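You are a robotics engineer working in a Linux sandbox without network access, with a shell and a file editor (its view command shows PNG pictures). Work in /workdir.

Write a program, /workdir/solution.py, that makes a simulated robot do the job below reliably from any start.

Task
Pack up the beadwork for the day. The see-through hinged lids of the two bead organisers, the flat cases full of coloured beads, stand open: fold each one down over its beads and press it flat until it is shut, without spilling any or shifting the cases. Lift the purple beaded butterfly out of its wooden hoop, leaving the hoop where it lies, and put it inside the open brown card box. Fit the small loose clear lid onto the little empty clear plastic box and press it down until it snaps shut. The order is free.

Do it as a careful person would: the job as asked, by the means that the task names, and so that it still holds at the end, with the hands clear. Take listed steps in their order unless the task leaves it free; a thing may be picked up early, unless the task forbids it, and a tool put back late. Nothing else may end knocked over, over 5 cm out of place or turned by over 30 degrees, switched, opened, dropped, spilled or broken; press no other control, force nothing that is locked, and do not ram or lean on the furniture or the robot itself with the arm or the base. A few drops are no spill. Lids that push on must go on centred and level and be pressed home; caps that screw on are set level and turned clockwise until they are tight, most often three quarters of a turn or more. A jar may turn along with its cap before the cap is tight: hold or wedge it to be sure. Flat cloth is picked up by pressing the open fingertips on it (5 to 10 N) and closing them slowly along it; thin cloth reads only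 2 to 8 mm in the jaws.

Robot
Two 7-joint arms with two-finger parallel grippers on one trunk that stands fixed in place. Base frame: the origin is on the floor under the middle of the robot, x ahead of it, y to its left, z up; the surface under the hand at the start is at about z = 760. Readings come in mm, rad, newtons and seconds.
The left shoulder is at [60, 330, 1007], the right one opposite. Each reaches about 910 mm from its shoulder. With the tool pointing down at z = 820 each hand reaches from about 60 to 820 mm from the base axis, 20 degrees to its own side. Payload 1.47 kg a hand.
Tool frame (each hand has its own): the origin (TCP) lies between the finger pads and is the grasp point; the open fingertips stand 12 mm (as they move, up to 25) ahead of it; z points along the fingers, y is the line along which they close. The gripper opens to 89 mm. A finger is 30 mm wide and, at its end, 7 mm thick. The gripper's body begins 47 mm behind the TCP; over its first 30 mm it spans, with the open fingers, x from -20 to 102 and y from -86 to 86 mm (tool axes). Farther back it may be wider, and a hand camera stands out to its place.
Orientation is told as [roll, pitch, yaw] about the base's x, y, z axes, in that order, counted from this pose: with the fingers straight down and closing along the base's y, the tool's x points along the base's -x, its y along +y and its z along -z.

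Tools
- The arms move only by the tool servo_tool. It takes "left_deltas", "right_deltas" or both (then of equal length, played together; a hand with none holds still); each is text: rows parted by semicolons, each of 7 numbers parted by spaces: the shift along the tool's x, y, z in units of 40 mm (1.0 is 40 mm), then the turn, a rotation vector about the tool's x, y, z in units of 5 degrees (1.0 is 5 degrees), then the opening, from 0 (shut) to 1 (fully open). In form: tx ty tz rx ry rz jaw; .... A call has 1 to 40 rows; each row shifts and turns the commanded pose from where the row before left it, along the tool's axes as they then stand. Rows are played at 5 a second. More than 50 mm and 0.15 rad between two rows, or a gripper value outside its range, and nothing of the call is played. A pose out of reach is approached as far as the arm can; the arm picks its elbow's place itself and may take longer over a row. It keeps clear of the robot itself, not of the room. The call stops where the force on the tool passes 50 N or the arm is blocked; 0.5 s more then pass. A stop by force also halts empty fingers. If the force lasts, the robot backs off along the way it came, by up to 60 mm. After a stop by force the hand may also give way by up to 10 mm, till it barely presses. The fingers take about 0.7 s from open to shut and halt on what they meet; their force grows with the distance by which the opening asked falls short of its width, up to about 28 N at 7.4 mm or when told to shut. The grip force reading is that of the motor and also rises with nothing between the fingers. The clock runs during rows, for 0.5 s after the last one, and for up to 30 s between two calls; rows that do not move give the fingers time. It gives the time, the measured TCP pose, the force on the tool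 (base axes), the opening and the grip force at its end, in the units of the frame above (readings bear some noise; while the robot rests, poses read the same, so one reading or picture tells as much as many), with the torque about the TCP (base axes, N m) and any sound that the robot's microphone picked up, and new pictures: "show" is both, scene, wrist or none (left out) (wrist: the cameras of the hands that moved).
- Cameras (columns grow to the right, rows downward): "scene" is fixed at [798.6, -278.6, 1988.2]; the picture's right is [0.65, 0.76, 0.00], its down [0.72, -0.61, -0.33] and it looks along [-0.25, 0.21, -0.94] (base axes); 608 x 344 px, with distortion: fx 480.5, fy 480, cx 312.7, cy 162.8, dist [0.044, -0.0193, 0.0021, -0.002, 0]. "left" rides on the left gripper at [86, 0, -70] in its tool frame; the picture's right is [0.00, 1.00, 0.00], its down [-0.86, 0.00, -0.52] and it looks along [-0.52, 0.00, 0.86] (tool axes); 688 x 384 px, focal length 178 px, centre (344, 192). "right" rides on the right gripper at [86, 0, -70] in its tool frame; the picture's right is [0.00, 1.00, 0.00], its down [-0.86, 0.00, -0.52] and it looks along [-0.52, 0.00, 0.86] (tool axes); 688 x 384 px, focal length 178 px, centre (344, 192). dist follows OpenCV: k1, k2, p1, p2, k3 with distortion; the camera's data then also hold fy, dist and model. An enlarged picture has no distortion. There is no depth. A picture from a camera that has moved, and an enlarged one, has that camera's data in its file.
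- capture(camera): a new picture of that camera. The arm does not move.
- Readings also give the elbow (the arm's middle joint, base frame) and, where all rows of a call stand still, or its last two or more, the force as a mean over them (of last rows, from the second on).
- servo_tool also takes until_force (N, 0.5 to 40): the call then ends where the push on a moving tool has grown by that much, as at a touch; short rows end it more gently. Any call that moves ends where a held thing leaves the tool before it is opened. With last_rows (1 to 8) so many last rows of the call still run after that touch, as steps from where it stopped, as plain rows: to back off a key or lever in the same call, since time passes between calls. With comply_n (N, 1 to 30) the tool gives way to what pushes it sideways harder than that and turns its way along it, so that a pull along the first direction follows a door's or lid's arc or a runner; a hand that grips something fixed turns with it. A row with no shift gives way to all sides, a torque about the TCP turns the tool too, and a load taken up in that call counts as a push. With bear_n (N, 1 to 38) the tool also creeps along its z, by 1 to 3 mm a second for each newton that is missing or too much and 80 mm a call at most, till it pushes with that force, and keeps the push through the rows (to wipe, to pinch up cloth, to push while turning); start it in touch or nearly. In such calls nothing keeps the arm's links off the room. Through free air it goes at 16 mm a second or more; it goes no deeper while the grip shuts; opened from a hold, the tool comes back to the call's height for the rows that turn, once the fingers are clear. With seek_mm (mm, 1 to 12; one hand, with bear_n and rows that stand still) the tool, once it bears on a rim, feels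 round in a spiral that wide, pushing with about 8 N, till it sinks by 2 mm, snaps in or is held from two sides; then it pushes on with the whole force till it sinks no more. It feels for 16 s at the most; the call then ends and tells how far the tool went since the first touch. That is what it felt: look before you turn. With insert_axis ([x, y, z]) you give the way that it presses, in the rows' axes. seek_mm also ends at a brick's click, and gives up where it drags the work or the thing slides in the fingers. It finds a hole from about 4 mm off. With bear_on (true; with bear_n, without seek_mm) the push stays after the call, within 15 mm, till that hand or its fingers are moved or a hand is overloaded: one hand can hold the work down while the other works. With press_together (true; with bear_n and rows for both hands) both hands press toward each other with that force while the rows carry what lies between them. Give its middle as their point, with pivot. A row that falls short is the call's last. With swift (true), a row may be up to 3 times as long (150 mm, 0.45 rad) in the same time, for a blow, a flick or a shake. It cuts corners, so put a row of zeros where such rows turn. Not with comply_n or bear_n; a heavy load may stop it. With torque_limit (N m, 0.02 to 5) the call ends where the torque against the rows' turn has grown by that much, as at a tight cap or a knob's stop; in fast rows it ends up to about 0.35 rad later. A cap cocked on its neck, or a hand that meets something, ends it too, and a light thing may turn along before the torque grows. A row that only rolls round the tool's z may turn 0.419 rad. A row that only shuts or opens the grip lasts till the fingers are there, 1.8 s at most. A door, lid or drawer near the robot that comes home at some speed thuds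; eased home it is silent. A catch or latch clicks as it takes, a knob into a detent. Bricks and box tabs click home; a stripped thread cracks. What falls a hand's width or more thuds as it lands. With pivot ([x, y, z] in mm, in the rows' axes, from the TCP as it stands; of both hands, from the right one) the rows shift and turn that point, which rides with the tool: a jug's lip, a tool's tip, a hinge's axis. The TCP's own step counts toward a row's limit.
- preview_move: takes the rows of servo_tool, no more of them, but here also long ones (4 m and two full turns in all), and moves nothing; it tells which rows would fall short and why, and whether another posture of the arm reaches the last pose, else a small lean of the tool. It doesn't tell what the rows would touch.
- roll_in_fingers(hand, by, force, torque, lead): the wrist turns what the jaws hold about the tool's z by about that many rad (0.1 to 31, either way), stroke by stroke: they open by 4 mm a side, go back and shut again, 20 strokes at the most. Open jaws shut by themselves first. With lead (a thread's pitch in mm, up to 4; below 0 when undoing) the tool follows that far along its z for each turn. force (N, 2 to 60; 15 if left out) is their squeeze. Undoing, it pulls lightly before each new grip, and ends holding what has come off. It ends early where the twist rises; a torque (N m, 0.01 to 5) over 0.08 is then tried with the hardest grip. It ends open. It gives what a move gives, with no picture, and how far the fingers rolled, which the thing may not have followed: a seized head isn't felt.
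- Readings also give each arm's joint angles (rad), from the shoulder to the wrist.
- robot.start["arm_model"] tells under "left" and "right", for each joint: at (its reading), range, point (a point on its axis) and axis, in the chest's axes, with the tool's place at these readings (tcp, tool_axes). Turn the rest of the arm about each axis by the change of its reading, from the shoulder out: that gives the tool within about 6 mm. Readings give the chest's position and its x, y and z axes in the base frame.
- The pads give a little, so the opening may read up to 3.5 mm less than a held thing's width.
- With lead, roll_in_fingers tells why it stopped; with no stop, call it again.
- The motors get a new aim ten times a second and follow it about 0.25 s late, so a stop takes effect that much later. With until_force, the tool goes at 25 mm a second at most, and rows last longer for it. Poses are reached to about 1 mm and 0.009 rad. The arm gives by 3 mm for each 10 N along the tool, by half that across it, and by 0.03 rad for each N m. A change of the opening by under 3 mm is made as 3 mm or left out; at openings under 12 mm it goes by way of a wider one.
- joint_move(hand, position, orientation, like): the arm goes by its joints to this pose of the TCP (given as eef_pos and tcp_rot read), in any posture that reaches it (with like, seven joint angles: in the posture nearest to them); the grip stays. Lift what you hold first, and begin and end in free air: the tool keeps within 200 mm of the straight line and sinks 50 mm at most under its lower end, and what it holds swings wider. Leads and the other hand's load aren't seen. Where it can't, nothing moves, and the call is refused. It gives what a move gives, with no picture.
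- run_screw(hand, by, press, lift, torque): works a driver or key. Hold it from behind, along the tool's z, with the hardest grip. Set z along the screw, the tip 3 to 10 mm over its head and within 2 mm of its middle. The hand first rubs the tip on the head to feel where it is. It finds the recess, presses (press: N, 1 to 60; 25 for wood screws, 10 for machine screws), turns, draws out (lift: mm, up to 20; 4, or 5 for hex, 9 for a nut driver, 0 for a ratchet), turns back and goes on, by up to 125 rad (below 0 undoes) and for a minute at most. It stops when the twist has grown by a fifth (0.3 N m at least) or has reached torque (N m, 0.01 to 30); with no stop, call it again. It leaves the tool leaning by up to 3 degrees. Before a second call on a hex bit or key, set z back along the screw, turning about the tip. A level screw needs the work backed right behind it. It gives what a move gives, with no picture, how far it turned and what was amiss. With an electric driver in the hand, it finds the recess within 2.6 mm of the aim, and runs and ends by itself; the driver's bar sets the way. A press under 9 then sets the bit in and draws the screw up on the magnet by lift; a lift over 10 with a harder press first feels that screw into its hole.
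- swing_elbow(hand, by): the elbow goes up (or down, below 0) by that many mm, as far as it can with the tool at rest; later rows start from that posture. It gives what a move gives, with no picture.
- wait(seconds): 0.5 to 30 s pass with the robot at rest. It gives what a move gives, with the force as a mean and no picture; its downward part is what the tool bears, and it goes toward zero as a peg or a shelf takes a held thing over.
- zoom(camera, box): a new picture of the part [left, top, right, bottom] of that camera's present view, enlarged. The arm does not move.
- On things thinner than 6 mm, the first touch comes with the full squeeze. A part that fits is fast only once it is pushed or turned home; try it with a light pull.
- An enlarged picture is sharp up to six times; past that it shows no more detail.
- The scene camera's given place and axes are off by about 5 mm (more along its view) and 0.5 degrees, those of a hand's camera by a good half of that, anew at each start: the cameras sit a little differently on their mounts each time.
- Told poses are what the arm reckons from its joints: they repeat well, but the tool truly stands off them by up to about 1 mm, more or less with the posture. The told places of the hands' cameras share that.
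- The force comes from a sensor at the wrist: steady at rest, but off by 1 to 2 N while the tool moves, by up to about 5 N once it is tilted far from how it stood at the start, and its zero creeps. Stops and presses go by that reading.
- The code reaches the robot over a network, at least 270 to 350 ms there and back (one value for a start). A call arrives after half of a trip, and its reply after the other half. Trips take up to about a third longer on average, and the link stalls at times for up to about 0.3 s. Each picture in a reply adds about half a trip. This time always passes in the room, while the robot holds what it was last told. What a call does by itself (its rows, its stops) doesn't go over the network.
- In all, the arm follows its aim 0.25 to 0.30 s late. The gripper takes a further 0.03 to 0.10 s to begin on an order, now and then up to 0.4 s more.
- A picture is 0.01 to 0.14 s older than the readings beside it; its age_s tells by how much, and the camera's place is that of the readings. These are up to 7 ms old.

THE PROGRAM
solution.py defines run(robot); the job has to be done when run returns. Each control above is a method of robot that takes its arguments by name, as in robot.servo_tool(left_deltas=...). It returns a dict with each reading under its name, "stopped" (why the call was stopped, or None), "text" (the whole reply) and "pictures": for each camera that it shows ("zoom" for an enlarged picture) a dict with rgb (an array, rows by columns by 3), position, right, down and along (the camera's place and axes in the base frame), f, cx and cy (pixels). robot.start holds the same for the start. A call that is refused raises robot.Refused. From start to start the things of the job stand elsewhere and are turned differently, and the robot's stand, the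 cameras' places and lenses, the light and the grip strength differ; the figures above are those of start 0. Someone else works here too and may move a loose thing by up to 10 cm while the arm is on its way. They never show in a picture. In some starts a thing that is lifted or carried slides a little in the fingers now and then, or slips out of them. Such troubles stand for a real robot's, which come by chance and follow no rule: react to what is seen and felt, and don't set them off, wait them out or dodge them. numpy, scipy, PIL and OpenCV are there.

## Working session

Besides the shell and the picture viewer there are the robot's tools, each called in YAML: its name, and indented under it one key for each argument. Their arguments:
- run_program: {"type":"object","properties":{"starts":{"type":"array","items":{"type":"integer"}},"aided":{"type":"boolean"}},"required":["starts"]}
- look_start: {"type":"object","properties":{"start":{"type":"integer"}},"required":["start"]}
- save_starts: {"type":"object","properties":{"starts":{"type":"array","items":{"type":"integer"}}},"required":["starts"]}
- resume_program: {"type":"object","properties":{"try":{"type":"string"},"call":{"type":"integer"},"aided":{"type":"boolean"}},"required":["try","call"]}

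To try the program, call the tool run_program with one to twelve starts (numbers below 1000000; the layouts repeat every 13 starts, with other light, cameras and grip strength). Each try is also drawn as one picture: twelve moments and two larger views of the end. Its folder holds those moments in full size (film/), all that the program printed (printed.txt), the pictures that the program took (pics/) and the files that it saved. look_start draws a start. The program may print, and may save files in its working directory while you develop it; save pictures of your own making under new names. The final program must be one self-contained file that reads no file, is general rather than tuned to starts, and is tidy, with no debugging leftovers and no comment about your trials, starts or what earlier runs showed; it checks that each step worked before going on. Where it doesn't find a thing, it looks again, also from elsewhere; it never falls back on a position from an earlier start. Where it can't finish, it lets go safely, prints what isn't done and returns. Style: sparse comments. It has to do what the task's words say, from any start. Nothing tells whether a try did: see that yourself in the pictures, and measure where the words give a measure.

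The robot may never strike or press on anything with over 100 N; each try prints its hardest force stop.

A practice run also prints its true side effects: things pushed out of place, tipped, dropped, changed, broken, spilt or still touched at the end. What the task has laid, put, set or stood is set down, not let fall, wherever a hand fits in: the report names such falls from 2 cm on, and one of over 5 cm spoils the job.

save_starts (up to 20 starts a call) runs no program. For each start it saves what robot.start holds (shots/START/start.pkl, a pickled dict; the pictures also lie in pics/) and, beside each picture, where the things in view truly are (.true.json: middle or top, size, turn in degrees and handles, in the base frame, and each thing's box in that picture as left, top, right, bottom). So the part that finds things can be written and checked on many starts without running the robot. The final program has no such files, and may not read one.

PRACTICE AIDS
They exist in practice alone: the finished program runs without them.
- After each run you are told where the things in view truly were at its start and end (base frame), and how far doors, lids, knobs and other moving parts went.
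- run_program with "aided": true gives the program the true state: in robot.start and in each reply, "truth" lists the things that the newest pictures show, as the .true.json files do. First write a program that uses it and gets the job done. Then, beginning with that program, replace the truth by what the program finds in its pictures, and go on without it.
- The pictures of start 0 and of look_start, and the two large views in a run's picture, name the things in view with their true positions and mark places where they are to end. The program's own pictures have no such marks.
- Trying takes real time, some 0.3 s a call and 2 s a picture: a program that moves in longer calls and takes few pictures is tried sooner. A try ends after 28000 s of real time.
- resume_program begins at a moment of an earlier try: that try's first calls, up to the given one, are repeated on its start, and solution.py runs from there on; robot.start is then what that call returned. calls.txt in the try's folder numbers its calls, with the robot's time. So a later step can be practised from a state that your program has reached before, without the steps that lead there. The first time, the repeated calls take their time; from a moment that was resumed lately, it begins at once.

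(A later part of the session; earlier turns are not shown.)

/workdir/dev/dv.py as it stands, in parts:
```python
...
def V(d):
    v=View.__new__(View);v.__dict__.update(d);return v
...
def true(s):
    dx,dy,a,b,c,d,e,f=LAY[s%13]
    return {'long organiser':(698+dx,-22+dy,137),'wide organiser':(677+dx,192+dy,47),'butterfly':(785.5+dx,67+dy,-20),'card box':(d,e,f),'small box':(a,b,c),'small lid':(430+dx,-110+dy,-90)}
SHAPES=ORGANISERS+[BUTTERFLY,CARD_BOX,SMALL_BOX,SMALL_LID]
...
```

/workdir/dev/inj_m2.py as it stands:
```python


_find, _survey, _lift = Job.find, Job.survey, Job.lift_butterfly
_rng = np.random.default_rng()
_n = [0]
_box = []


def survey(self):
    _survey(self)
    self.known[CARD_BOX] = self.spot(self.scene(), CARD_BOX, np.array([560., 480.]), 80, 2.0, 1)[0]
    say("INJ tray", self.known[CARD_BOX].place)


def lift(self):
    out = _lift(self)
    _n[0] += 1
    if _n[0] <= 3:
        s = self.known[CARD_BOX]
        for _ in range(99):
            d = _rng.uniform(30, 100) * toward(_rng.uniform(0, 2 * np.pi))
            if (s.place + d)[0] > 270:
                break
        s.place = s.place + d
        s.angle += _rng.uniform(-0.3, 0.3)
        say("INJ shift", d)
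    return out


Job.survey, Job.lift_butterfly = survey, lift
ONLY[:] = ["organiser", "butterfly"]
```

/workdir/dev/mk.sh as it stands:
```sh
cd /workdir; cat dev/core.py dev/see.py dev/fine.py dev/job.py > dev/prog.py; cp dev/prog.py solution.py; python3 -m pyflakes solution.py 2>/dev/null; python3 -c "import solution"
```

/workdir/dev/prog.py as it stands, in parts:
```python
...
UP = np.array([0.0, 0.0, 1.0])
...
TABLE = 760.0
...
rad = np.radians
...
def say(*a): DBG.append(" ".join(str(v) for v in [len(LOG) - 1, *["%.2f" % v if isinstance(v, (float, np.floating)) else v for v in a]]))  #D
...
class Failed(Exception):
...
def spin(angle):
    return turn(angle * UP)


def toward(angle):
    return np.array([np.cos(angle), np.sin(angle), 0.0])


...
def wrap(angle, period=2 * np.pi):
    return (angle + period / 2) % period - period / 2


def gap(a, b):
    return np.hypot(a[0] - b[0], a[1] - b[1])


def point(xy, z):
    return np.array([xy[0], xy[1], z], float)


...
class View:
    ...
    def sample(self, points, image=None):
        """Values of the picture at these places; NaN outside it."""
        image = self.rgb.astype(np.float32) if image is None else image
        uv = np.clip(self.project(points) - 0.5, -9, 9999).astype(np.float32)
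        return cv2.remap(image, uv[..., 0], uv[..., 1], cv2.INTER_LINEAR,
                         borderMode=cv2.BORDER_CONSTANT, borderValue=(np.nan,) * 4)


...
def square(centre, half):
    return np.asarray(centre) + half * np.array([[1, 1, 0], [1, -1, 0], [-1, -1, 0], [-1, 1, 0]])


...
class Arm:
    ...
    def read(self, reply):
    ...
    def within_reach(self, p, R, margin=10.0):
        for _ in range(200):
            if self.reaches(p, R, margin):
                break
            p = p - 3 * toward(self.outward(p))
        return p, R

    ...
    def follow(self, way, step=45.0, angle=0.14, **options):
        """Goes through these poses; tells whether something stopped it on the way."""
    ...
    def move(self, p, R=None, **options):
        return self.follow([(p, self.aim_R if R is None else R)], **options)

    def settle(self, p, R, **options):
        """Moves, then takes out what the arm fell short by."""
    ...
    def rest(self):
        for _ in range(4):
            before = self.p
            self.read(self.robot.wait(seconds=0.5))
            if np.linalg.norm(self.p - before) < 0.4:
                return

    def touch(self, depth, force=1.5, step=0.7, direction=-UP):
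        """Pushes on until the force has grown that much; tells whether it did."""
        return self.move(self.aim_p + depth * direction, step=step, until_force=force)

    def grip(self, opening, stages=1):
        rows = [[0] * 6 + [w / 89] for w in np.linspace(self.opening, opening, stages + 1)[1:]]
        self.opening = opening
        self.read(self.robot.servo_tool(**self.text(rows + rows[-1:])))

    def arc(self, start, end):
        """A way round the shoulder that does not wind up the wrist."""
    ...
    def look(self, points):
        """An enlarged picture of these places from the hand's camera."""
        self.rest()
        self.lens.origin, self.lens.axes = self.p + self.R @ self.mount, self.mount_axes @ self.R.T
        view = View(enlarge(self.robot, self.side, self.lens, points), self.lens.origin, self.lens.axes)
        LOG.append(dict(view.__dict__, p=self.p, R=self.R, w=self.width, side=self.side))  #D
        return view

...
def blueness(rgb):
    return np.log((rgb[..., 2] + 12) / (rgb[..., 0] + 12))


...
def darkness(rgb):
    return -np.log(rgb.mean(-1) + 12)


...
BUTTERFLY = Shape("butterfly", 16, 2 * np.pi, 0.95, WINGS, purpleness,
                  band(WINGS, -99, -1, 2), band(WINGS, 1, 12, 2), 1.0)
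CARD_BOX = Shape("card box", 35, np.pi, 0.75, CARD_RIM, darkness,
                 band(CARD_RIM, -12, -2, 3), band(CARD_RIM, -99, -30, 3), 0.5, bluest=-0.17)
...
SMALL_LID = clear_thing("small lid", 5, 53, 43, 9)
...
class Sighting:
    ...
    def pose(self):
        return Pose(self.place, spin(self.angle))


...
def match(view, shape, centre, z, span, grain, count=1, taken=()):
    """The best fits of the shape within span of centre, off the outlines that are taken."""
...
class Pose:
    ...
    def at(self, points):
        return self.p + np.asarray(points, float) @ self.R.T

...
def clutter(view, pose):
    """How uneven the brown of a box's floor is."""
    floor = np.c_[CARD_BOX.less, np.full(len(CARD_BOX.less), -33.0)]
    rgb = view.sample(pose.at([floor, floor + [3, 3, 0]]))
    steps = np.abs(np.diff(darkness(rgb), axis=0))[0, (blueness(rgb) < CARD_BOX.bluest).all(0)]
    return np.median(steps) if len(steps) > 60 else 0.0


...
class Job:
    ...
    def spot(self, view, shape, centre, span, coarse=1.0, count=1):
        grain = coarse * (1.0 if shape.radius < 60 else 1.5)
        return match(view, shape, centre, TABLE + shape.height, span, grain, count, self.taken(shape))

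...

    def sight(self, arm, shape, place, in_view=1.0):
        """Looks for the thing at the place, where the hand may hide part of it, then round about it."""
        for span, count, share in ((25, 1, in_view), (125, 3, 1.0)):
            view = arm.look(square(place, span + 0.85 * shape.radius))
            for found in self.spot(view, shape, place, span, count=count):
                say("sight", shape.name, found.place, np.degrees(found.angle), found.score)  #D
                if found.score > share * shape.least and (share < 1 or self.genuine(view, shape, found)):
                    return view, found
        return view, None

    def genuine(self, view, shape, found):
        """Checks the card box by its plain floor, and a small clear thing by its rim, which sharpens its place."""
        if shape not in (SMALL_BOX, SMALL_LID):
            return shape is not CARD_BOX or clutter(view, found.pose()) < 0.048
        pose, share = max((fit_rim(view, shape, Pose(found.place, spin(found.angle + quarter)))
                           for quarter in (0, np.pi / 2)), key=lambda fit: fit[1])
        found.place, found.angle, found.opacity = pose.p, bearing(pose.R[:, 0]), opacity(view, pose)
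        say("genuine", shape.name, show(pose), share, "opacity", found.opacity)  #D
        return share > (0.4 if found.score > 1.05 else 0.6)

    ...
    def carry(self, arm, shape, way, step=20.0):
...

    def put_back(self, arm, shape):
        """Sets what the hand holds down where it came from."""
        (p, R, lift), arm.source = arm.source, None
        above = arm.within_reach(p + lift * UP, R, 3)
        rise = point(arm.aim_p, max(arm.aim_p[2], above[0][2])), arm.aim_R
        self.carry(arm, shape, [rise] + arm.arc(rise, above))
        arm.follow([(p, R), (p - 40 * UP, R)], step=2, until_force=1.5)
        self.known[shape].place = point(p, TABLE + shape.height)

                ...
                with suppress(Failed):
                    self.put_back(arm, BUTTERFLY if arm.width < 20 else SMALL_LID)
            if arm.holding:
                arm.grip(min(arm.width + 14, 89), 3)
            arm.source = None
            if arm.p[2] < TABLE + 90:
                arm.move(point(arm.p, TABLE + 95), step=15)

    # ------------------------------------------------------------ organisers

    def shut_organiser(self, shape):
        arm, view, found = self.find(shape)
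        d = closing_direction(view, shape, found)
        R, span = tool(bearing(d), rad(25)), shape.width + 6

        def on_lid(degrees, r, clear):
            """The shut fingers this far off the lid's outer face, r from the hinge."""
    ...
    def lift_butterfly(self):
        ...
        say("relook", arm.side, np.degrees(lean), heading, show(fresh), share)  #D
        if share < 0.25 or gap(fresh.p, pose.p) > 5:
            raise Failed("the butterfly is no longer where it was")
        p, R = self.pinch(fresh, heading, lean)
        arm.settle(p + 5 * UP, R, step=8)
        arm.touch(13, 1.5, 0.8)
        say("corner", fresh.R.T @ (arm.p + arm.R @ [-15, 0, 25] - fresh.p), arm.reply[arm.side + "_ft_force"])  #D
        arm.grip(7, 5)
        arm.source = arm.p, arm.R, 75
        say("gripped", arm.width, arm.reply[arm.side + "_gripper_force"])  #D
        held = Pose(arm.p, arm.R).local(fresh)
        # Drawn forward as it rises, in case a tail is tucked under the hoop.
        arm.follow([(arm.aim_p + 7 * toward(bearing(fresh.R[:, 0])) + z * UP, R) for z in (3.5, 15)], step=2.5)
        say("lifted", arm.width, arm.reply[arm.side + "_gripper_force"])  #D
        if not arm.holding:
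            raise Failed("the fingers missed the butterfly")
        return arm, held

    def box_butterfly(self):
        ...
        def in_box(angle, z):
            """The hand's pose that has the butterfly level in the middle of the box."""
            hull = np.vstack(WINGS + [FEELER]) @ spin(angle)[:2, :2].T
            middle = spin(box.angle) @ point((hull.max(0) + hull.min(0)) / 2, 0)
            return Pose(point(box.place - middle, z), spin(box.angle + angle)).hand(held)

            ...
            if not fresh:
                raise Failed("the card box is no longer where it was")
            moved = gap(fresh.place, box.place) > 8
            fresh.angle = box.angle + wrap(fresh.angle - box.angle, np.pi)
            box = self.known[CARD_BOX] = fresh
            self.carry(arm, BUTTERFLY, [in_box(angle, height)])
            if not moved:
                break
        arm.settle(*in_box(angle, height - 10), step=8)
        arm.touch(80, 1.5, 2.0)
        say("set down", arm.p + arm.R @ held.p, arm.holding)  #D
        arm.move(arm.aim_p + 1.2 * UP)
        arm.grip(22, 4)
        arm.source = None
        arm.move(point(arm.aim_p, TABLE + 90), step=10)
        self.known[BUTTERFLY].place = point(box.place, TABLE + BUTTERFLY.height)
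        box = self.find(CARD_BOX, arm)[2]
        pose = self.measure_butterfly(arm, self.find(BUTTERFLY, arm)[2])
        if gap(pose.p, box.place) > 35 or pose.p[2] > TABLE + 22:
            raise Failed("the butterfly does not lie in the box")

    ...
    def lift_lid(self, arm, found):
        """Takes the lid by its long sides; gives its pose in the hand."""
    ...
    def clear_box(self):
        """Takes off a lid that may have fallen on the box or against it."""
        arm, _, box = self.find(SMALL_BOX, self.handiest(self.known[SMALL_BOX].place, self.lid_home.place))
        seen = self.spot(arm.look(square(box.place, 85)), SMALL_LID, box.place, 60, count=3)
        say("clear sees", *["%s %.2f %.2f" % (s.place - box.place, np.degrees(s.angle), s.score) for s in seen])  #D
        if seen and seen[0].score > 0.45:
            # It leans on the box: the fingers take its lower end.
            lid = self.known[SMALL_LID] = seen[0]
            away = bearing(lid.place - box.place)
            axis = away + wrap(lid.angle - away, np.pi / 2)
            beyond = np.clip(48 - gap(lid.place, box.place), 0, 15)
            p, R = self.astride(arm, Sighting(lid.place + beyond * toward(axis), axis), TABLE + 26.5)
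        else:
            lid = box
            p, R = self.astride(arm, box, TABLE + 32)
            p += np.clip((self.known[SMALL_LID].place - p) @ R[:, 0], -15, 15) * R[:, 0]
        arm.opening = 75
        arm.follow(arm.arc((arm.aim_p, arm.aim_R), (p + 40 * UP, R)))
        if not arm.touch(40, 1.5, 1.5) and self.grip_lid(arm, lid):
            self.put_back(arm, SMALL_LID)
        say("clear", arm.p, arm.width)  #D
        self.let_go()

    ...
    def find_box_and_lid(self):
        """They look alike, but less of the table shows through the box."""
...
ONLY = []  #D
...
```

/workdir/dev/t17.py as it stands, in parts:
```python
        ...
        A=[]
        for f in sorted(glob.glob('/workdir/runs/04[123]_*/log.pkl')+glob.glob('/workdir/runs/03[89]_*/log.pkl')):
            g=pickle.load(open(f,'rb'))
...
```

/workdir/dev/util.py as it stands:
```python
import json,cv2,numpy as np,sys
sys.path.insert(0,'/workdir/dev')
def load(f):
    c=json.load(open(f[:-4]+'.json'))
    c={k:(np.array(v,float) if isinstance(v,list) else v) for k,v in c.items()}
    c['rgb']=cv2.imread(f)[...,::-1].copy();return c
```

View /workdir/dev/t.png

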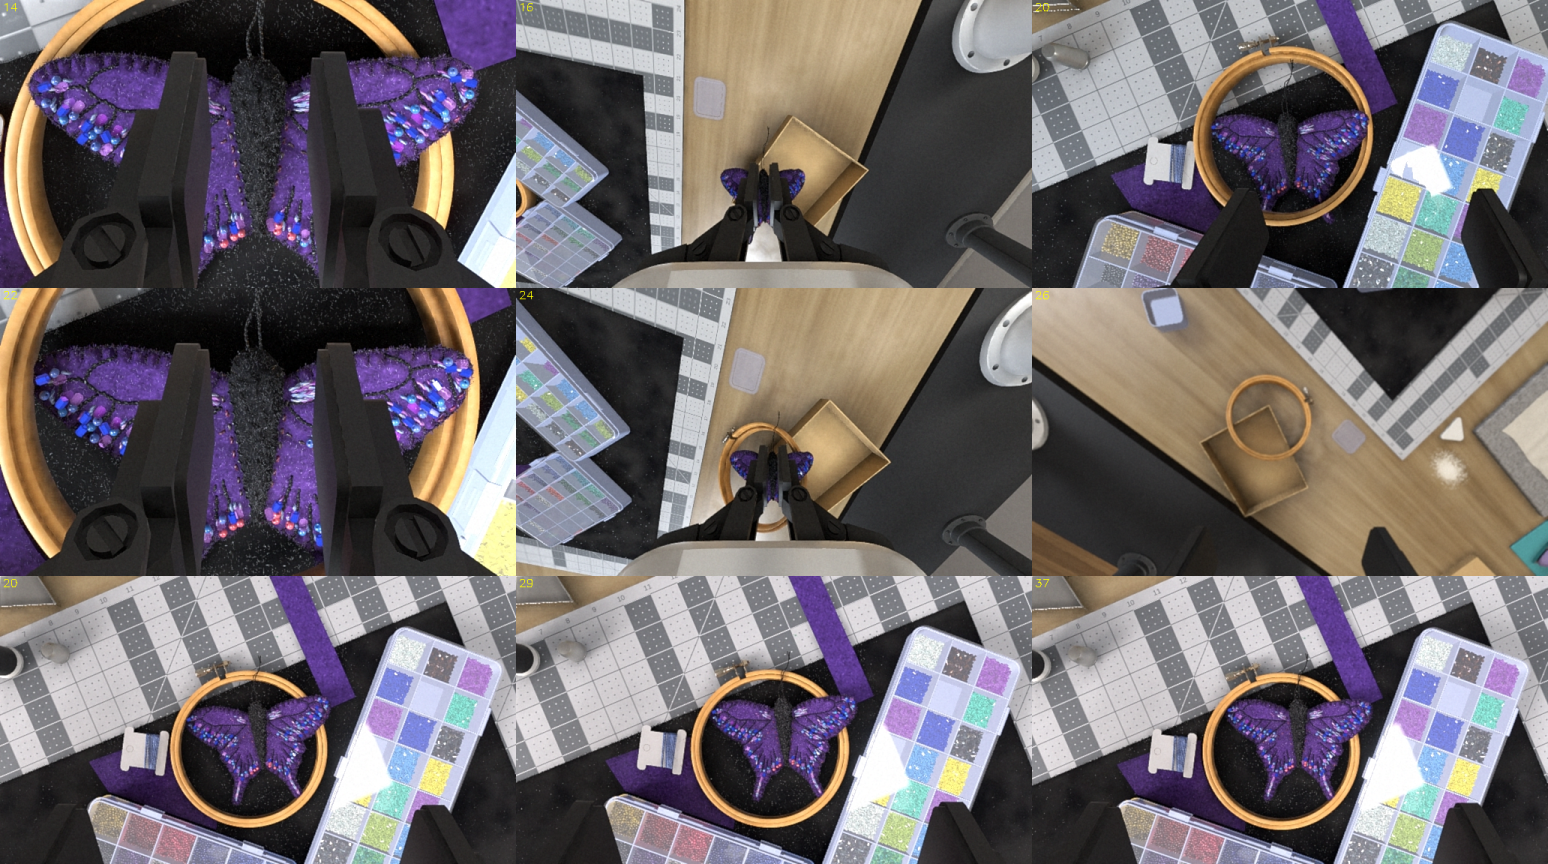

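```bash
cd /workdir && cat > dev/t21.py <<'EOF'
import sys; sys.path.insert(0,'/workdir/dev')
from dv import *
import re
def feats(view,pose):
    floor=np.c_[CARD_BOX.less,np.full(len(CARD_BOX.less),-33.0)]
    out=[]
    for d in (2,3,4):
        rgb=view.sample(pose.at([floor+k*np.array([d,d,0]) for k in (-1,0,1)]))
        ok=(blueness(rgb)<CARD_BOX.bluest).all(0)
        out.append(np.median(np.abs(np.diff(darkness(rgb),2,axis=0))[0,ok]))
    rgb=view.sample(pose.at([floor,floor+[3,3,0]]));ok=(blueness(rgb)<CARD_BOX.bluest).all(0)
    out.append(np.median(np.abs(np.diff(darkness(rgb),axis=0))[0,ok]))
    out.append(np.median(np.abs(np.diff(blueness(rgb),axis=0))[0,ok]))
    return out
T=[];Y=[]
for f in sorted(glob.glob('/workdir/runs/04[1-4]_*/log.pkl')+glob.glob('/workdir/runs/03[89]_*/log.pkl')):
    g=pickle.load(open(f,'rb'));s=int(f.split('start')[1].split('/')[0]);t=true(s)['card box']
    for l in open(f.replace('log.pkl','dbg.txt')):
        m=re.match(r'(\d+) sight card box \[(.*)\] (\S+) (\S+)',l)
        if not m: continue
        k=int(m[1]);p=np.array(m[2].split(),float)
        if g[k]['w']<20 or float(m[4])<0.7 or p[0]>700: continue
        (T if gap(p,t)<15 else Y).append(feats(V(g[k]),Pose(p,spin(rad(float(m[3]))))))
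np.set_printoptions(precision=3)
print(len(T),np.percentile(T,[50,90,100],axis=0));print(len(Y),np.percentile(Y,[0,50],axis=0))
EOF
python3 dev/t21.py
```

```text
87 [[0.012 0.014 0.015 0.018 0.007]
 [0.024 0.033 0.047 0.033 0.009]
 [0.032 0.043 0.059 0.044 0.016]]
8 [[0.044 0.076 0.11  0.069 0.028]
 [0.048 0.086 0.128 0.078 0.033]]
```

```bash
cd /workdir && python3 - <<'EOF'
p='dev/fine.py'; s=open(p).read()
s=s.replace('''    rgb = view.sample(pose.at([floor, floor + [3, 3, 0]]))
    steps = np.abs(np.diff(darkness(rgb), axis=0))[0, (blueness(rgb) < CARD_BOX.bluest).all(0)]
''','''    hue = blueness(view.sample(pose.at([floor, floor + [3, 3, 0]])))
    steps = np.abs(hue[1] - hue[0])[(hue < CARD_BOX.bluest).all(0)]
''')
open(p,'w').write(s)
p='dev/job.py'; s=open(p).read()
s=s.replace("clutter(view, found.pose()) < 0.048","clutter(view, found.pose()) < 0.022")
old=s[s.index("    def sight(self"):s.index("    def genuine(")]
new='''    def sight(self, arm, shape, place, hidden=False):
        """Looks for the thing at the place, then round about it; the hand may hide part of it."""
        for span in (25, 125):
            view = arm.look(square(place, span + 0.85 * shape.radius))
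            for found in self.spot(view, shape, place, span, count=1 if span < 50 else 3):
                say("sight", shape.name, found.place, np.degrees(found.angle), found.score)  #D
                if hidden and found.score > 0.6 * shape.least:
                    return view, found
                if found.score > shape.least and self.genuine(view, shape, found):
                    return view, found
        return view, None

'''
s=s.replace(old,new)
old=s[s.index("    def put_back(self"):s.index("    # ------------------------------------------------------------ organisers")]
new='''    def put_lid_back(self, arm):
        (p, R, lift), arm.source = arm.source, None
        above = arm.within_reach(p + lift * UP, R, 3)
        rise = point(arm.aim_p, max(arm.aim_p[2], above[0][2])), arm.aim_R
        self.carry(arm, SMALL_LID, [rise] + arm.arc(rise, above))
        arm.follow([(p, R), (p - 40 * UP, R)], step=2, until_force=1.5)
        self.known[SMALL_LID].place = point(p, TABLE + SMALL_LID.height)

    def let_go(self):
        """Sets down what the hands hold and draws them up."""
        for arm in self.arms:
            if arm.holding and arm.width < 20:
                # The butterfly stays where it has got to: its hanging wings would wedge in the hoop.
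                arm.touch(arm.p[2] - TABLE, 1.5, 2.0)
                self.known[BUTTERFLY].place = point(arm.p, TABLE + BUTTERFLY.height)
            elif arm.holding and arm.source:
                with suppress(Failed):
                    self.put_lid_back(arm)
            if arm.holding:
                arm.grip(min(arm.width + 14, 89), 3)
            arm.source = None
            if arm.p[2] < TABLE + 90:
                arm.move(point(arm.p, TABLE + 95), step=15)

'''
s=s.replace(old,new)
s=s.replace("self.put_back(arm, SMALL_LID)","self.put_lid_back(arm)")
s=s.replace("        arm.source = arm.p, arm.R, 75\n","")
s=s.replace("        arm.grip(22, 4)\n        arm.source = None\n","        arm.grip(22, 4)\n")
old=s[s.index("        for _ in range(4):\n            fresh = self.sight(arm, CARD_BOX"):s.index("        arm.settle(*in_box(angle, height - 10)")]
new='''        for _ in range(5):
            fresh = self.sight(arm, CARD_BOX, box.place, hidden=True)[1]
            if not fresh:
                raise Failed("the card box is no longer where it was")
            near = gap(fresh.place, box.place) < 8
            box.place = fresh.place
            box.angle += near * wrap(fresh.angle - box.angle, np.pi / 2)
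            self.carry(arm, BUTTERFLY, [in_box(angle, height)])
            if near:
                break
'''
s=s.replace(old,new)
open(p,'w').write(s)
EOF
grep -n 'put_back\|source' dev/job.py; sh dev/mk.sh; sed -i 's/uniform(30, 100)/uniform(45, 100)/; s/(s.place + d)\[0\] > 270/(s.place + d)[0] > 265/' dev/inj_m2.py; cat dev/prog.py dev/inj_m2.py > solution.py && python3 -c "import solution"
```

```text
132:        (p, R, lift), arm.source = arm.source, None
146:            elif arm.holding and arm.source:
151:            arm.source = None
337:        arm.source = p - (lid.place - arm.p) @ arm.R[:, 0] * R[:, 0], R, 45
400:        arm.source = arm.p, arm.R, 15
407:        arm.source = None
489:        arm.source = None
```

run_program:
  starts: [5,12,0,2,4,7,11,110]

```text
start 5: the program ran to its end; ended at 272 s after 137 calls; force stops 0; side effects: none; picture: runs/045_start5/film.png
truly, at the start (base frame, mm): cut bead organiser lid middle [659.0, -113.0, 831.0], turned to 91.0 degrees (shut 0.0, open 180.0); seed bead organiser lid middle [626.0, 189.0, 846.0], turned to 91.0 degrees (shut 0.0, open 180.0); beaded felt butterfly middle [778.0, 15.0, 777.0], turned -90.0 degrees; brown gift box top [288.0, -65.0, 761.0], turned 66.0 degrees; small findings box middle [378.0, 173.0, 769.0], turned 138.0 degrees; spray bottle trigger middle [348.0, -747.0, 935.0], turned to -0.0 degrees (shut 0.0, open 20.0); spray bottle middle [385.0, -747.0, 870.0], turned 0.0 degrees; brown gift box lid middle [370.0, -630.0, 767.0], turned -90.0 degrees; iron heat dial middle [665.0, -670.0, 844.0], turned to 0.0 degrees (shut 0.0, open 270.0); rubber stamp middle [255.0, -740.0, 799.0], turned -10.0 degrees; iron middle [650.0, -670.0, 841.0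], turned 0.0 degrees; ink pad lid middle [323.0, -832.0, 762.0], turned to 180.0 degrees (shut 0.0, open 180.0); order card middle [245.0, -625.0, 760.0], turned -93.0 degrees; silicone iron rest middle [650.0, -670.0, 762.0], turned -90.0 degrees; hand vacuum middle [614.0, -832.0, 836.0], turned 0.0 degrees; ink pad middle [249.0, -832.0, 766.0], turned -90.0 degrees
truly, at the end (base frame, mm): cut bead organiser lid middle [697.0, -73.0, 786.0], turned to -0.0 degrees (shut 0.0, open 180.0); seed bead organiser lid middle [679.0, 140.0, 786.0], turned to -0.0 degrees (shut 0.0, open 180.0); beaded felt butterfly middle [281.0, -64.0, 764.0], turned -159.0 degrees; brown gift box top [289.0, -66.0, 761.0], turned 66.0 degrees; small findings box middle [378.0, 173.0, 769.0], turned 138.0 degrees; spray bottle trigger middle [348.0, -747.0, 935.0], turned to -0.0 degrees (shut 0.0, open 20.0); spray bottle middle [385.0, -747.0, 870.0], turned 0.0 degrees; order card middle [245.0, -625.0, 760.0], turned -93.0 degrees; brown gift box lid middle [370.0, -630.0, 767.0], turned -90.0 degrees; rubber stamp middle [255.0, -740.0, 799.0], turned -10.0 degrees; lilac floss skein middle [306.0, 774.0, 768.0], turned -101.0 degrees; coral floss skein middle [495.0, 512.0, 767.0], turned -92.0 degrees; ink pad middle [249.0, -832.0, 766.0], turned -90.0 degrees; ink pad lid middle [323.0, -832.0, 762.0], turned to 180.0 degrees (shut 0.0, open 180.0); teal floss skein middle [519.0, 510.0, 767.0], turned -89.0 degrees
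truly, parts that move: cut bead organiser lid turns from 0 (shut) to 180 (open) degrees: 91 at the start, -0 to 91 on the way, -0 at the end; seed bead organiser lid turns from 0 (shut) to 180 (open) degrees: 91 at the start, -0 to 91 on the way, -0 at the end; spray bottle trigger turns from 0 (shut) to 20 (open) degrees: -0 at the start, -0 to -0 on the way, -0 at the end; iron heat dial turns from 0 (shut) to 270 (open) degrees: 0 at the start, 0 to 0 on the way, 0 at the end; ink pad lid turns from 0 (shut) to 180 (open) degrees: 180 at the start, 180 to 180 on the way, 180 at the end; bead spinner power button slides from 0 (shut) to 2 (open) mm: -0 at the start, -0 to -0 on the way, -0 at the end; embroidery hoop thumbscrew turns from 0 (shut) to 1440 (open) degrees: -0 at the start, -0 to -0 on the way, 0 at the end; light box power button slides from 0 (shut) to 2 (open) mm: -0 at the start, -0 to -0 on the way, -0 at the end
All done.

start 12: the program ran to its end; ended at 267 s after 139 calls; force stops 0; side effects: none; picture: runs/045_start12/film.png
truly, at the start (base frame, mm): cut bead organiser lid middle [659.0, -113.0, 831.0], turned to 91.0 degrees (shut 0.0, open 180.0); seed bead organiser lid middle [626.0, 189.0, 846.0], turned to 91.0 degrees (shut 0.0, open 180.0); beaded felt butterfly middle [778.0, 15.0, 777.0], turned -90.0 degrees; brown gift box top [285.0, 175.0, 761.0], turned -151.0 degrees; small findings box middle [377.0, -219.0, 769.0], turned 34.0 degrees; small findings box lid middle [430.0, -160.0, 763.0], turned -90.0 degrees; brown gift box middle [285.0, 175.0, 777.0], turned -151.0 degrees; tailor's chalk middle [562.0, -294.0, 763.0], turned -55.0 degrees
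truly, at the end (base frame, mm): cut bead organiser lid middle [697.0, -73.0, 786.0], turned to -0.0 degrees (shut 0.0, open 180.0); seed bead organiser lid middle [679.0, 140.0, 786.0], turned to -0.0 degrees (shut 0.0, open 180.0); beaded felt butterfly middle [283.0, 181.0, 764.0], turned -67.0 degrees; brown gift box top [285.0, 174.0, 761.0], turned -151.0 degrees; small findings box middle [377.0, -219.0, 769.0], turned 34.0 degrees; spray bottle middle [385.0, -747.0, 870.0], turned 0.0 degrees; order card middle [245.0, -625.0, 760.0], turned -93.0 degrees; brown gift box lid middle [370.0, -630.0, 767.0], turned -90.0 degrees; rubber stamp middle [255.0, -740.0, 799.0], turned -10.0 degrees; lilac floss skein middle [306.0, 774.0, 768.0], turned -101.0 degrees; coral floss skein middle [495.0, 512.0, 767.0], turned -92.0 degrees; ink pad middle [249.0, -832.0, 766.0], turned -90.0 degrees; ink pad lid middle [323.0, -832.0, 762.0], turned to 180.0 degrees (shut 0.0, open 180.0); teal floss skein middle [519.0, 510.0, 767.0], turned -89.0 degrees
truly, parts that move: cut bead organiser lid turns from 0 (shut) to 180 (open) degrees: 91 at the start, -0 to 91 on the way, -0 at the end; seed bead organiser lid turns from 0 (shut) to 180 (open) degrees: 91 at the start, -0 to 91 on the way, -0 at the end; ink pad lid turns from 0 (shut) to 180 (open) degrees: 180 at the start, 180 to 180 on the way, 180 at the end; iron heat dial turns from 0 (shut) to 270 (open) degrees: 0 at the start, 0 to 0 on the way, 0 at the end; bead spinner power button slides from 0 (shut) to 2 (open) mm: -0 at the start, -0 to -0 on the way, -0 at the end; embroidery hoop thumbscrew turns from 0 (shut) to 1440 (open) degrees: -0 at the start, -0 to -0 on the way, 0 at the end
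All done.

start 0: the program ran to its end; ended at 305 s after 155 calls; force stops 0; side effects: none; picture: runs/045_start0/film.png
truly, at the start (base frame, mm): cut bead organiser lid middle [709.0, -113.0, 831.0], turned to 91.0 degrees (shut 0.0, open 180.0); seed bead organiser lid middle [676.0, 189.0, 846.0], turned to 91.0 degrees (shut 0.0, open 180.0); beaded felt butterfly middle [828.0, 15.0, 777.0], turned -90.0 degrees; brown gift box top [312.0, 259.0, 761.0], turned 69.0 degrees; small findings box middle [306.0, 87.0, 769.0], turned 149.0 degrees; spray bottle trigger middle [398.0, -747.0, 935.0], turned to -0.0 degrees (shut 0.0, open 20.0); spray bottle middle [435.0, -747.0, 870.0], turned 0.0 degrees; brown gift box lid middle [420.0, -630.0, 767.0], turned -90.0 degrees; brown gift box middle [312.0, 259.0, 777.0], turned 69.0 degrees; rubber stamp middle [305.0, -740.0, 799.0], turned -10.0 degrees; iron heat dial middle [715.0, -670.0, 844.0], turned to 0.0 degrees (shut 0.0, open 270.0); order card middle [295.0, -625.0, 760.0], turned -93.0 degrees; ink pad lid middle [373.0, -832.0, 762.0], turned to 180.0 degrees (shut 0.0, open 180.0); hand vacuum power button middle [744.0, -832.0, 912.0], slid to -0.0 (shut 0.0, open 2.0); iron middle [700.0, -670.0, 841.0], turned 0.0 degrees; ink pad middle [299.0, -832.0, 766.0], turned -90.0 degrees
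truly, at the end (base frame, mm): cut bead organiser lid middle [747.0, -73.0, 786.0], turned to -0.0 degrees (shut 0.0, open 180.0); seed bead organiser lid middle [729.0, 140.0, 786.0], turned to -0.0 degrees (shut 0.0, open 180.0); beaded felt butterfly middle [307.0, 262.0, 764.0], turned -153.0 degrees; brown gift box top [314.0, 259.0, 761.0], turned 69.0 degrees; small findings box middle [306.0, 87.0, 769.0], turned 149.0 degrees; spray bottle trigger middle [398.0, -747.0, 935.0], turned to -0.0 degrees (shut 0.0, open 20.0); order card middle [295.0, -625.0, 760.0], turned -93.0 degrees; rubber stamp middle [305.0, -740.0, 799.0], turned -10.0 degrees; spray bottle middle [435.0, -747.0, 870.0], turned 0.0 degrees; brown gift box lid middle [420.0, -630.0, 767.0], turned -90.0 degrees; lilac floss skein middle [356.0, 774.0, 768.0], turned -101.0 degrees; ink pad middle [299.0, -832.0, 766.0], turned -90.0 degrees
truly, parts that move: cut bead organiser lid turns from 0 (shut) to 180 (open) degrees: 91 at the start, -0 to 91 on the way, -0 at the end; seed bead organiser lid turns from 0 (shut) to 180 (open) degrees: 91 at the start, -0 to 91 on the way, -0 at the end; spray bottle trigger turns from 0 (shut) to 20 (open) degrees: -0 at the start, -0 to -0 on the way, -0 at the end; iron heat dial turns from 0 (shut) to 270 (open) degrees: 0 at the start, 0 to 0 on the way, 0 at the end; ink pad lid turns from 0 (shut) to 180 (open) degrees: 180 at the start, 180 to 180 on the way, 180 at the end; hand vacuum power button slides from 0 (shut) to 2 (open) mm: -0 at the start, -0 to -0 on the way, -0 at the end; embroidery hoop thumbscrew turns from 0 (shut) to 1440 (open) degrees: -0 at the start, -0 to -0 on the way, 0 at the end; light box power button slides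 from 0 (shut) to 2 (open) mm: -0 at the start, -0 to -0 on the way, -0 at the end
All done.

start 2: the program ran to its end; ended at 318 s after 177 calls; force stops 0; side effects: none; picture: runs/045_start2/film.png
truly, at the start (base frame, mm): cut bead organiser lid middle [659.0, -63.0, 831.0], turned to 91.0 degrees (shut 0.0, open 180.0); seed bead organiser lid middle [626.0, 239.0, 846.0], turned to 91.0 degrees (shut 0.0, open 180.0); beaded felt butterfly middle [778.0, 65.0, 777.0], turned -90.0 degrees; brown gift box top [377.0, 292.0, 761.0], turned -80.0 degrees; small findings box middle [336.0, -181.0, 769.0], turned -19.0 degrees; small findings box lid middle [430.0, -110.0, 763.0], turned -90.0 degrees; brown gift box middle [377.0, 292.0, 777.0], turned -80.0 degrees; tailor's chalk middle [562.0, -244.0, 763.0], turned -55.0 degrees; seed bead organiser middle [679.0, 190.0, 775.0], turned 47.0 degrees; black felt sheet middle [674.0, 102.0, 764.0], turned -90.0 degrees; cut bead organiser middle [698.0, -22.0, 775.0], turned 137.0 degrees
truly, at the end (base frame, mm): cut bead organiser lid middle [697.0, -23.0, 786.0], turned to -0.0 degrees (shut 0.0, open 180.0); seed bead organiser lid middle [679.0, 190.0, 786.0], turned to -0.0 degrees (shut 0.0, open 180.0); beaded felt butterfly middle [366.0, 283.0, 764.0], turned -124.0 degrees; brown gift box top [379.0, 293.0, 761.0], turned -80.0 degrees; small findings box middle [336.0, -181.0, 769.0], turned -19.0 degrees; spray bottle trigger middle [348.0, -697.0, 935.0], turned to -0.0 degrees (shut 0.0, open 20.0); spray bottle middle [385.0, -697.0, 870.0], turned 0.0 degrees; rubber stamp middle [255.0, -690.0, 799.0], turned -10.0 degrees; order card middle [245.0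, -575.0, 760.0], turned -93.0 degrees; brown gift box lid middle [370.0, -580.0, 767.0], turned -90.0 degrees; ink pad middle [249.0, -782.0, 766.0], turned -90.0 degrees; ink pad lid middle [323.0, -782.0, 762.0], turned to 180.0 degrees (shut 0.0, open 180.0); coral floss skein middle [495.0, 562.0, 767.0], turned -92.0 degrees; lilac floss skein middle [306.0, 824.0, 768.0], turned -101.0 degrees; teal floss skein middle [519.0, 560.0, 767.0], turned -89.0 degrees
truly, parts that move: cut bead organiser lid turns from 0 (shut) to 180 (open) degrees: 91 at the start, -0 to 91 on the way, -0 at the end; seed bead organiser lid turns from 0 (shut) to 180 (open) degrees: 91 at the start, -0 to 91 on the way, -0 at the end; ink pad lid turns from 0 (shut) to 180 (open) degrees: 180 at the start, 180 to 180 on the way, 180 at the end; iron heat dial turns from 0 (shut) to 270 (open) degrees: 0 at the start, 0 to 0 on the way, 0 at the end; hand vacuum power button slides from 0 (shut) to 2 (open) mm: -0 at the start, -0 to -0 on the way, -0 at the end; embroidery hoop thumbscrew turns from 0 (shut) to 1440 (open) degrees: -0 at the start, -0 to -0 on the way, 0 at the end; kitchen scale tare button slides from 0 (shut) to 2 (open) mm: -0 at the start, -0 to -0 on the way, -0 at the end; light box power button slides from 0 (shut) to 2 (open) mm: -0 at the start, -0 to -0 on the way, -0 at the end
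Trying to put the butterfly in the card box: the card box is no longer where it was.
All done.

start 4: the program ran to its end; ended at 352 s after 194 calls; force stops 0; side effects: none; picture: runs/045_start4/film.png
truly, at the start (base frame, mm): cut bead organiser lid middle [659.0, -113.0, 831.0], turned to 91.0 degrees (shut 0.0, open 180.0); seed bead organiser lid middle [626.0, 189.0, 846.0], turned to 91.0 degrees (shut 0.0, open 180.0); beaded felt butterfly middle [778.0, 15.0, 777.0], turned -90.0 degrees; brown gift box top [272.0, 135.0, 761.0], turned 109.0 degrees; small findings box middle [329.0, -144.0, 769.0], turned -176.0 degrees; small findings box lid middle [430.0, -160.0, 763.0], turned -90.0 degrees; tailor's chalk middle [562.0, -294.0, 763.0], turned -55.0 degrees; brown gift box middle [272.0, 135.0, 777.0], turned 109.0 degrees; cut bead organiser middle [698.0, -72.0, 775.0], turned 137.0 degrees; black felt sheet middle [674.0, 52.0, 764.0], turned -90.0 degrees
truly, at the end (base frame, mm): cut bead organiser lid middle [697.0, -73.0, 786.0], turned to -0.0 degrees (shut 0.0, open 180.0); seed bead organiser lid middle [679.0, 140.0, 786.0], turned to -0.0 degrees (shut 0.0, open 180.0); beaded felt butterfly middle [263.0, 130.0, 764.0], turned -117.0 degrees; brown gift box top [272.0, 135.0, 761.0], turned 109.0 degrees; small findings box middle [329.0, -144.0, 769.0], turned -176.0 degrees; spray bottle trigger middle [348.0, -747.0, 935.0], turned to -0.0 degrees (shut 0.0, open 20.0); spray bottle middle [385.0, -747.0, 870.0], turned 0.0 degrees; order card middle [245.0, -625.0, 760.0], turned -93.0 degrees; brown gift box lid middle [370.0, -630.0, 767.0], turned -90.0 degrees; rubber stamp middle [255.0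, -740.0, 799.0], turned -10.0 degrees; lilac floss skein middle [306.0, 774.0, 768.0], turned -101.0 degrees; coral floss skein middle [495.0, 512.0, 767.0], turned -92.0 degrees; ink pad middle [249.0, -832.0, 766.0], turned -90.0 degrees; teal floss skein middle [519.0, 510.0, 767.0], turned -89.0 degrees; ink pad lid middle [323.0, -832.0, 762.0], turned to 180.0 degrees (shut 0.0, open 180.0)
truly, parts that move: cut bead organiser lid turns from 0 (shut) to 180 (open) degrees: 91 at the start, -0 to 91 on the way, -0 at the end; seed bead organiser lid turns from 0 (shut) to 180 (open) degrees: 91 at the start, -0 to 91 on the way, -0 at the end; spray bottle trigger turns from 0 (shut) to 20 (open) degrees: -0 at the start, -0 to -0 on the way, -0 at the end; ink pad lid turns from 0 (shut) to 180 (open) degrees: 180 at the start, 180 to 180 on the way, 180 at the end; iron heat dial turns from 0 (shut) to 270 (open) degrees: 0 at the start, 0 to 0 on the way, 0 at the end; bead spinner power button slides from 0 (shut) to 2 (open) mm: -0 at the start, -0 to -0 on the way, -0 at the end; spinner turntable turns from 0 (shut) to 360 (open) degrees: 0 at the start, 0 to 0 on the way, 0 at the end; embroidery hoop thumbscrew turns from 0 (shut) to 1440 (open) degrees: -0 at the start, -0 to -0 on the way, 0 at the end
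Trying to put the butterfly in the card box: the card box is no longer where it was.
All done.

start 7: the program ran to its end; ended at 265 s after 139 calls; force stops 0; side effects: none; picture: runs/045_start7/film.png
truly, at the start (base frame, mm): cut bead organiser lid middle [659.0, -63.0, 831.0], turned to 91.0 degrees (shut 0.0, open 180.0); seed bead organiser lid middle [626.0, 239.0, 846.0], turned to 91.0 degrees (shut 0.0, open 180.0); beaded felt butterfly middle [778.0, 65.0, 777.0], turned -90.0 degrees; brown gift box top [315.0, 328.0, 761.0], turned -166.0 degrees; small findings box middle [345.0, -226.0, 769.0], turned -172.0 degrees; small findings box lid middle [430.0, -110.0, 763.0], turned -90.0 degrees; brown gift box middle [315.0, 328.0, 777.0], turned -166.0 degrees; tailor's chalk middle [562.0, -243.0, 763.0], turned -55.0 degrees; cut bead organiser middle [698.0, -22.0, 775.0], turned 137.0 degrees; seed bead organiser middle [679.0, 190.0, 775.0], turned 47.0 degrees; black felt sheet middle [674.0, 102.0, 764.0], turned -90.0 degrees; coral floss skein middle [495.0, 562.0, 767.0], turned -92.0 degrees
truly, at the end (base frame, mm): cut bead organiser lid middle [697.0, -23.0, 786.0], turned to -0.0 degrees (shut 0.0, open 180.0); seed bead organiser lid middle [679.0, 190.0, 786.0], turned to -0.0 degrees (shut 0.0, open 180.0); beaded felt butterfly middle [307.0, 338.0, 764.0], turned 147.0 degrees; brown gift box top [315.0, 328.0, 761.0], turned -166.0 degrees; small findings box middle [345.0, -226.0, 769.0], turned -172.0 degrees; spray bottle trigger middle [348.0, -697.0, 935.0], turned to -0.0 degrees (shut 0.0, open 20.0); spray bottle middle [385.0, -697.0, 870.0], turned 0.0 degrees; rubber stamp middle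 [255.0, -690.0, 799.0], turned -10.0 degrees; order card middle [245.0, -575.0, 760.0], turned -93.0 degrees; brown gift box lid middle [370.0, -580.0, 767.0], turned -90.0 degrees; ink pad middle [249.0, -782.0, 766.0], turned -90.0 degrees; ink pad lid middle [323.0, -782.0, 762.0], turned to 180.0 degrees (shut 0.0, open 180.0); coral floss skein middle [495.0, 562.0, 767.0], turned -92.0 degrees; lilac floss skein middle [306.0, 824.0, 768.0], turned -101.0 degrees; brown gift box middle [315.0, 328.0, 777.0], turned -166.0 degrees; teal floss skein middle [519.0, 560.0, 767.0], turned -89.0 degrees
truly, parts that move: cut bead organiser lid turns from 0 (shut) to 180 (open) degrees: 91 at the start, -0 to 91 on the way, -0 at the end; seed bead organiser lid turns from 0 (shut) to 180 (open) degrees: 91 at the start, -0 to 91 on the way, -0 at the end; iron heat dial turns from 0 (shut) to 270 (open) degrees: 0 at the start, 0 to 0 on the way, 0 at the end; hand vacuum power button slides from 0 (shut) to 2 (open) mm: -0 at the start, -0 to -0 on the way, -0 at the end; bead spinner power button slides from 0 (shut) to 2 (open) mm: -0 at the start, -0 to -0 on the way, -0 at the end; embroidery hoop thumbscrew turns from 0 (shut) to 1440 (open) degrees: -0 at the start, -0 to -0 on the way, 0 at the end; light box power button slides from 0 (shut) to 2 (open) mm: -0 at the start, -0 to -0 on the way, -0 at the end; spray bottle trigger turns from 0 (shut) to 20 (open) degrees: -0 at the start, -0 to -0 on the way, -0 at the end
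All done.

start 11: the program ran to its end; ended at 283 s after 142 calls; force stops 0; side effects: none; picture: runs/045_start11/film.png
truly, at the start (base frame, mm): cut bead organiser lid middle [709.0, -163.0, 831.0], turned to 91.0 degrees (shut 0.0, open 180.0); seed bead organiser lid middle [676.0, 139.0, 846.0], turned to 91.0 degrees (shut 0.0, open 180.0); beaded felt butterfly middle [828.0, -35.0, 777.0], turned -90.0 degrees; brown gift box top [309.0, 129.0, 761.0], turned -158.0 degrees; small findings box middle [447.0, -126.0, 769.0], turned 90.0 degrees; small findings box lid middle [480.0, -210.0, 763.0], turned -90.0 degrees; brown gift box middle [309.0, 129.0, 777.0], turned -158.0 degrees; tailor's chalk middle [612.0, -344.0, 763.0], turned -55.0 degrees
truly, at the end (base frame, mm): cut bead organiser lid middle [748.0, -123.0, 786.0], turned to -0.0 degrees (shut 0.0, open 180.0); seed bead organiser lid middle [729.0, 90.0, 786.0], turned to -0.0 degrees (shut 0.0, open 180.0); beaded felt butterfly middle [301.0, 140.0, 764.0], turned 152.0 degrees; brown gift box top [309.0, 128.0, 761.0], turned -158.0 degrees; small findings box middle [447.0, -126.0, 769.0], turned 90.0 degrees; order card middle [295.0, -675.0, 760.0], turned -93.0 degrees; lilac floss skein middle [356.0, 724.0, 768.0], turned -101.0 degrees; rubber stamp middle [305.0, -790.0, 799.0], turned -10.0 degrees; brown gift box lid middle [420.0, -680.0, 767.0], turned -90.0 degrees; spray bottle middle [435.0, -797.0, 870.0], turned 0.0 degrees
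truly, parts that move: cut bead organiser lid turns from 0 (shut) to 180 (open) degrees: 91 at the start, -0 to 91 on the way, -0 at the end; seed bead organiser lid turns from 0 (shut) to 180 (open) degrees: 91 at the start, -0 to 91 on the way, -0 at the end; iron heat dial turns from 0 (shut) to 270 (open) degrees: 0 at the start, 0 to 0 on the way, 0 at the end; bead spinner power button slides from 0 (shut) to 2 (open) mm: -0 at the start, -0 to -0 on the way, -0 at the end; embroidery hoop thumbscrew turns from 0 (shut) to 1440 (open) degrees: -0 at the start, -0 to -0 on the way, 0 at the end; lint roller drum turns from 0 (shut) to 360 (open) degrees: -0 at the start, -0 to -0 on the way, -0 at the end; small hoop thumbscrew turns from 0 (shut) to 1440 (open) degrees: 0 at the start, 0 to 0 on the way, 0 at the end; light box power button slides from 0 (shut) to 2 (open) mm: -0 at the start, -0 to -0 on the way, -0 at the end
All done.

start 110: the program ran to its end; ended at 365 s after 187 calls; force stops 0; side effects: none; picture: runs/045_start110/film.png
truly, at the start (base frame, mm): cut bead organiser lid middle [659.0, -113.0, 831.0], turned to 91.0 degrees (shut 0.0, open 180.0); seed bead organiser lid middle [626.0, 189.0, 846.0], turned to 91.0 degrees (shut 0.0, open 180.0); beaded felt butterfly middle [778.0, 15.0, 777.0], turned -90.0 degrees; brown gift box top [344.0, 301.0, 761.0], turned 30.0 degrees; small findings box middle [343.0, 26.0, 769.0], turned 66.0 degrees; small findings box lid middle [430.0, -160.0, 763.0], turned -90.0 degrees; tailor's chalk middle [562.0, -294.0, 763.0], turned -55.0 degrees; brown gift box middle [344.0, 301.0, 777.0], turned 30.0 degrees; cut bead organiser middle [698.0, -72.0, 775.0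], turned 137.0 degrees
truly, at the end (base frame, mm): cut bead organiser lid middle [697.0, -73.0, 786.0], turned to -0.0 degrees (shut 0.0, open 180.0); seed bead organiser lid middle [679.0, 140.0, 786.0], turned to -0.0 degrees (shut 0.0, open 180.0); beaded felt butterfly middle [350.0, 297.0, 764.0], turned -15.0 degrees; brown gift box top [341.0, 302.0, 761.0], turned 30.0 degrees; small findings box middle [343.0, 26.0, 769.0], turned 66.0 degrees; spray bottle middle [385.0, -747.0, 870.0], turned 0.0 degrees; order card middle [245.0, -625.0, 760.0], turned -93.0 degrees; brown gift box lid middle [370.0, -630.0, 767.0], turned -90.0 degrees; rubber stamp middle [255.0, -740.0, 799.0], turned -10.0 degrees; lilac floss skein middle [306.0, 774.0, 768.0], turned -101.0 degrees; coral floss skein middle [495.0, 512.0, 767.0], turned -92.0 degrees; ink pad middle [249.0, -832.0, 766.0], turned -90.0 degrees; ink pad lid middle [323.0, -832.0, 762.0], turned to 180.0 degrees (shut 0.0, open 180.0); teal floss skein middle [519.0, 510.0, 767.0], turned -89.0 degrees
truly, parts that move: cut bead organiser lid turns from 0 (shut) to 180 (open) degrees: 91 at the start, -0 to 91 on the way, -0 at the end; seed bead organiser lid turns from 0 (shut) to 180 (open) degrees: 91 at the start, -0 to 91 on the way, -0 at the end; ink pad lid turns from 0 (shut) to 180 (open) degrees: 180 at the start, 180 to 180 on the way, 180 at the end; iron heat dial turns from 0 (shut) to 270 (open) degrees: 0 at the start, 0 to 0 on the way, 0 at the end; bead spinner power button slides from 0 (shut) to 2 (open) mm: -0 at the start, -0 to -0 on the way, -0 at the end; embroidery hoop thumbscrew turns from 0 (shut) to 1440 (open) degrees: -0 at the start, -0 to -0 on the way,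 0 at the end; light box power button slides from 0 (shut) to 2 (open) mm: -0 at the start, -0 to -0 on the way, -0 at the end
Trying to put the butterfly in the card box: the butterfly slipped out.
All done.
```

```bash
cd /workdir && cat > dev/inj_l.py <<'EOF'


_cap = Job.cap_box
_rng = np.random.default_rng()
_first = [True]


def cap(self):
    if _first[0]:
        arm, box, lid = self.find_box_and_lid()
        home = lid.place.copy()
        self.lift_lid(arm, lid)
        _first[0] = False
        a = _rng.uniform(-0.7, 0.7)
        d = _rng.uniform(45, 100) * toward(a)
        p, R, lift = arm.source
        arm.source = p + d + 4 * UP, spin(_rng.uniform(-0.4, 0.4)) @ R, lift
        say("INJ lid to", p + d)
        self.let_go()
        self.lid_home, self.told_apart = None, False
        self.known[SMALL_LID].place = home
    _cap(self)


Job.cap_box = cap
ONLY[:] = ["organiser", "small lid"]
EOF
cat dev/prog.py dev/inj_l.py > solution.py && python3 -c "import solution"
```

```text
(no output)
```

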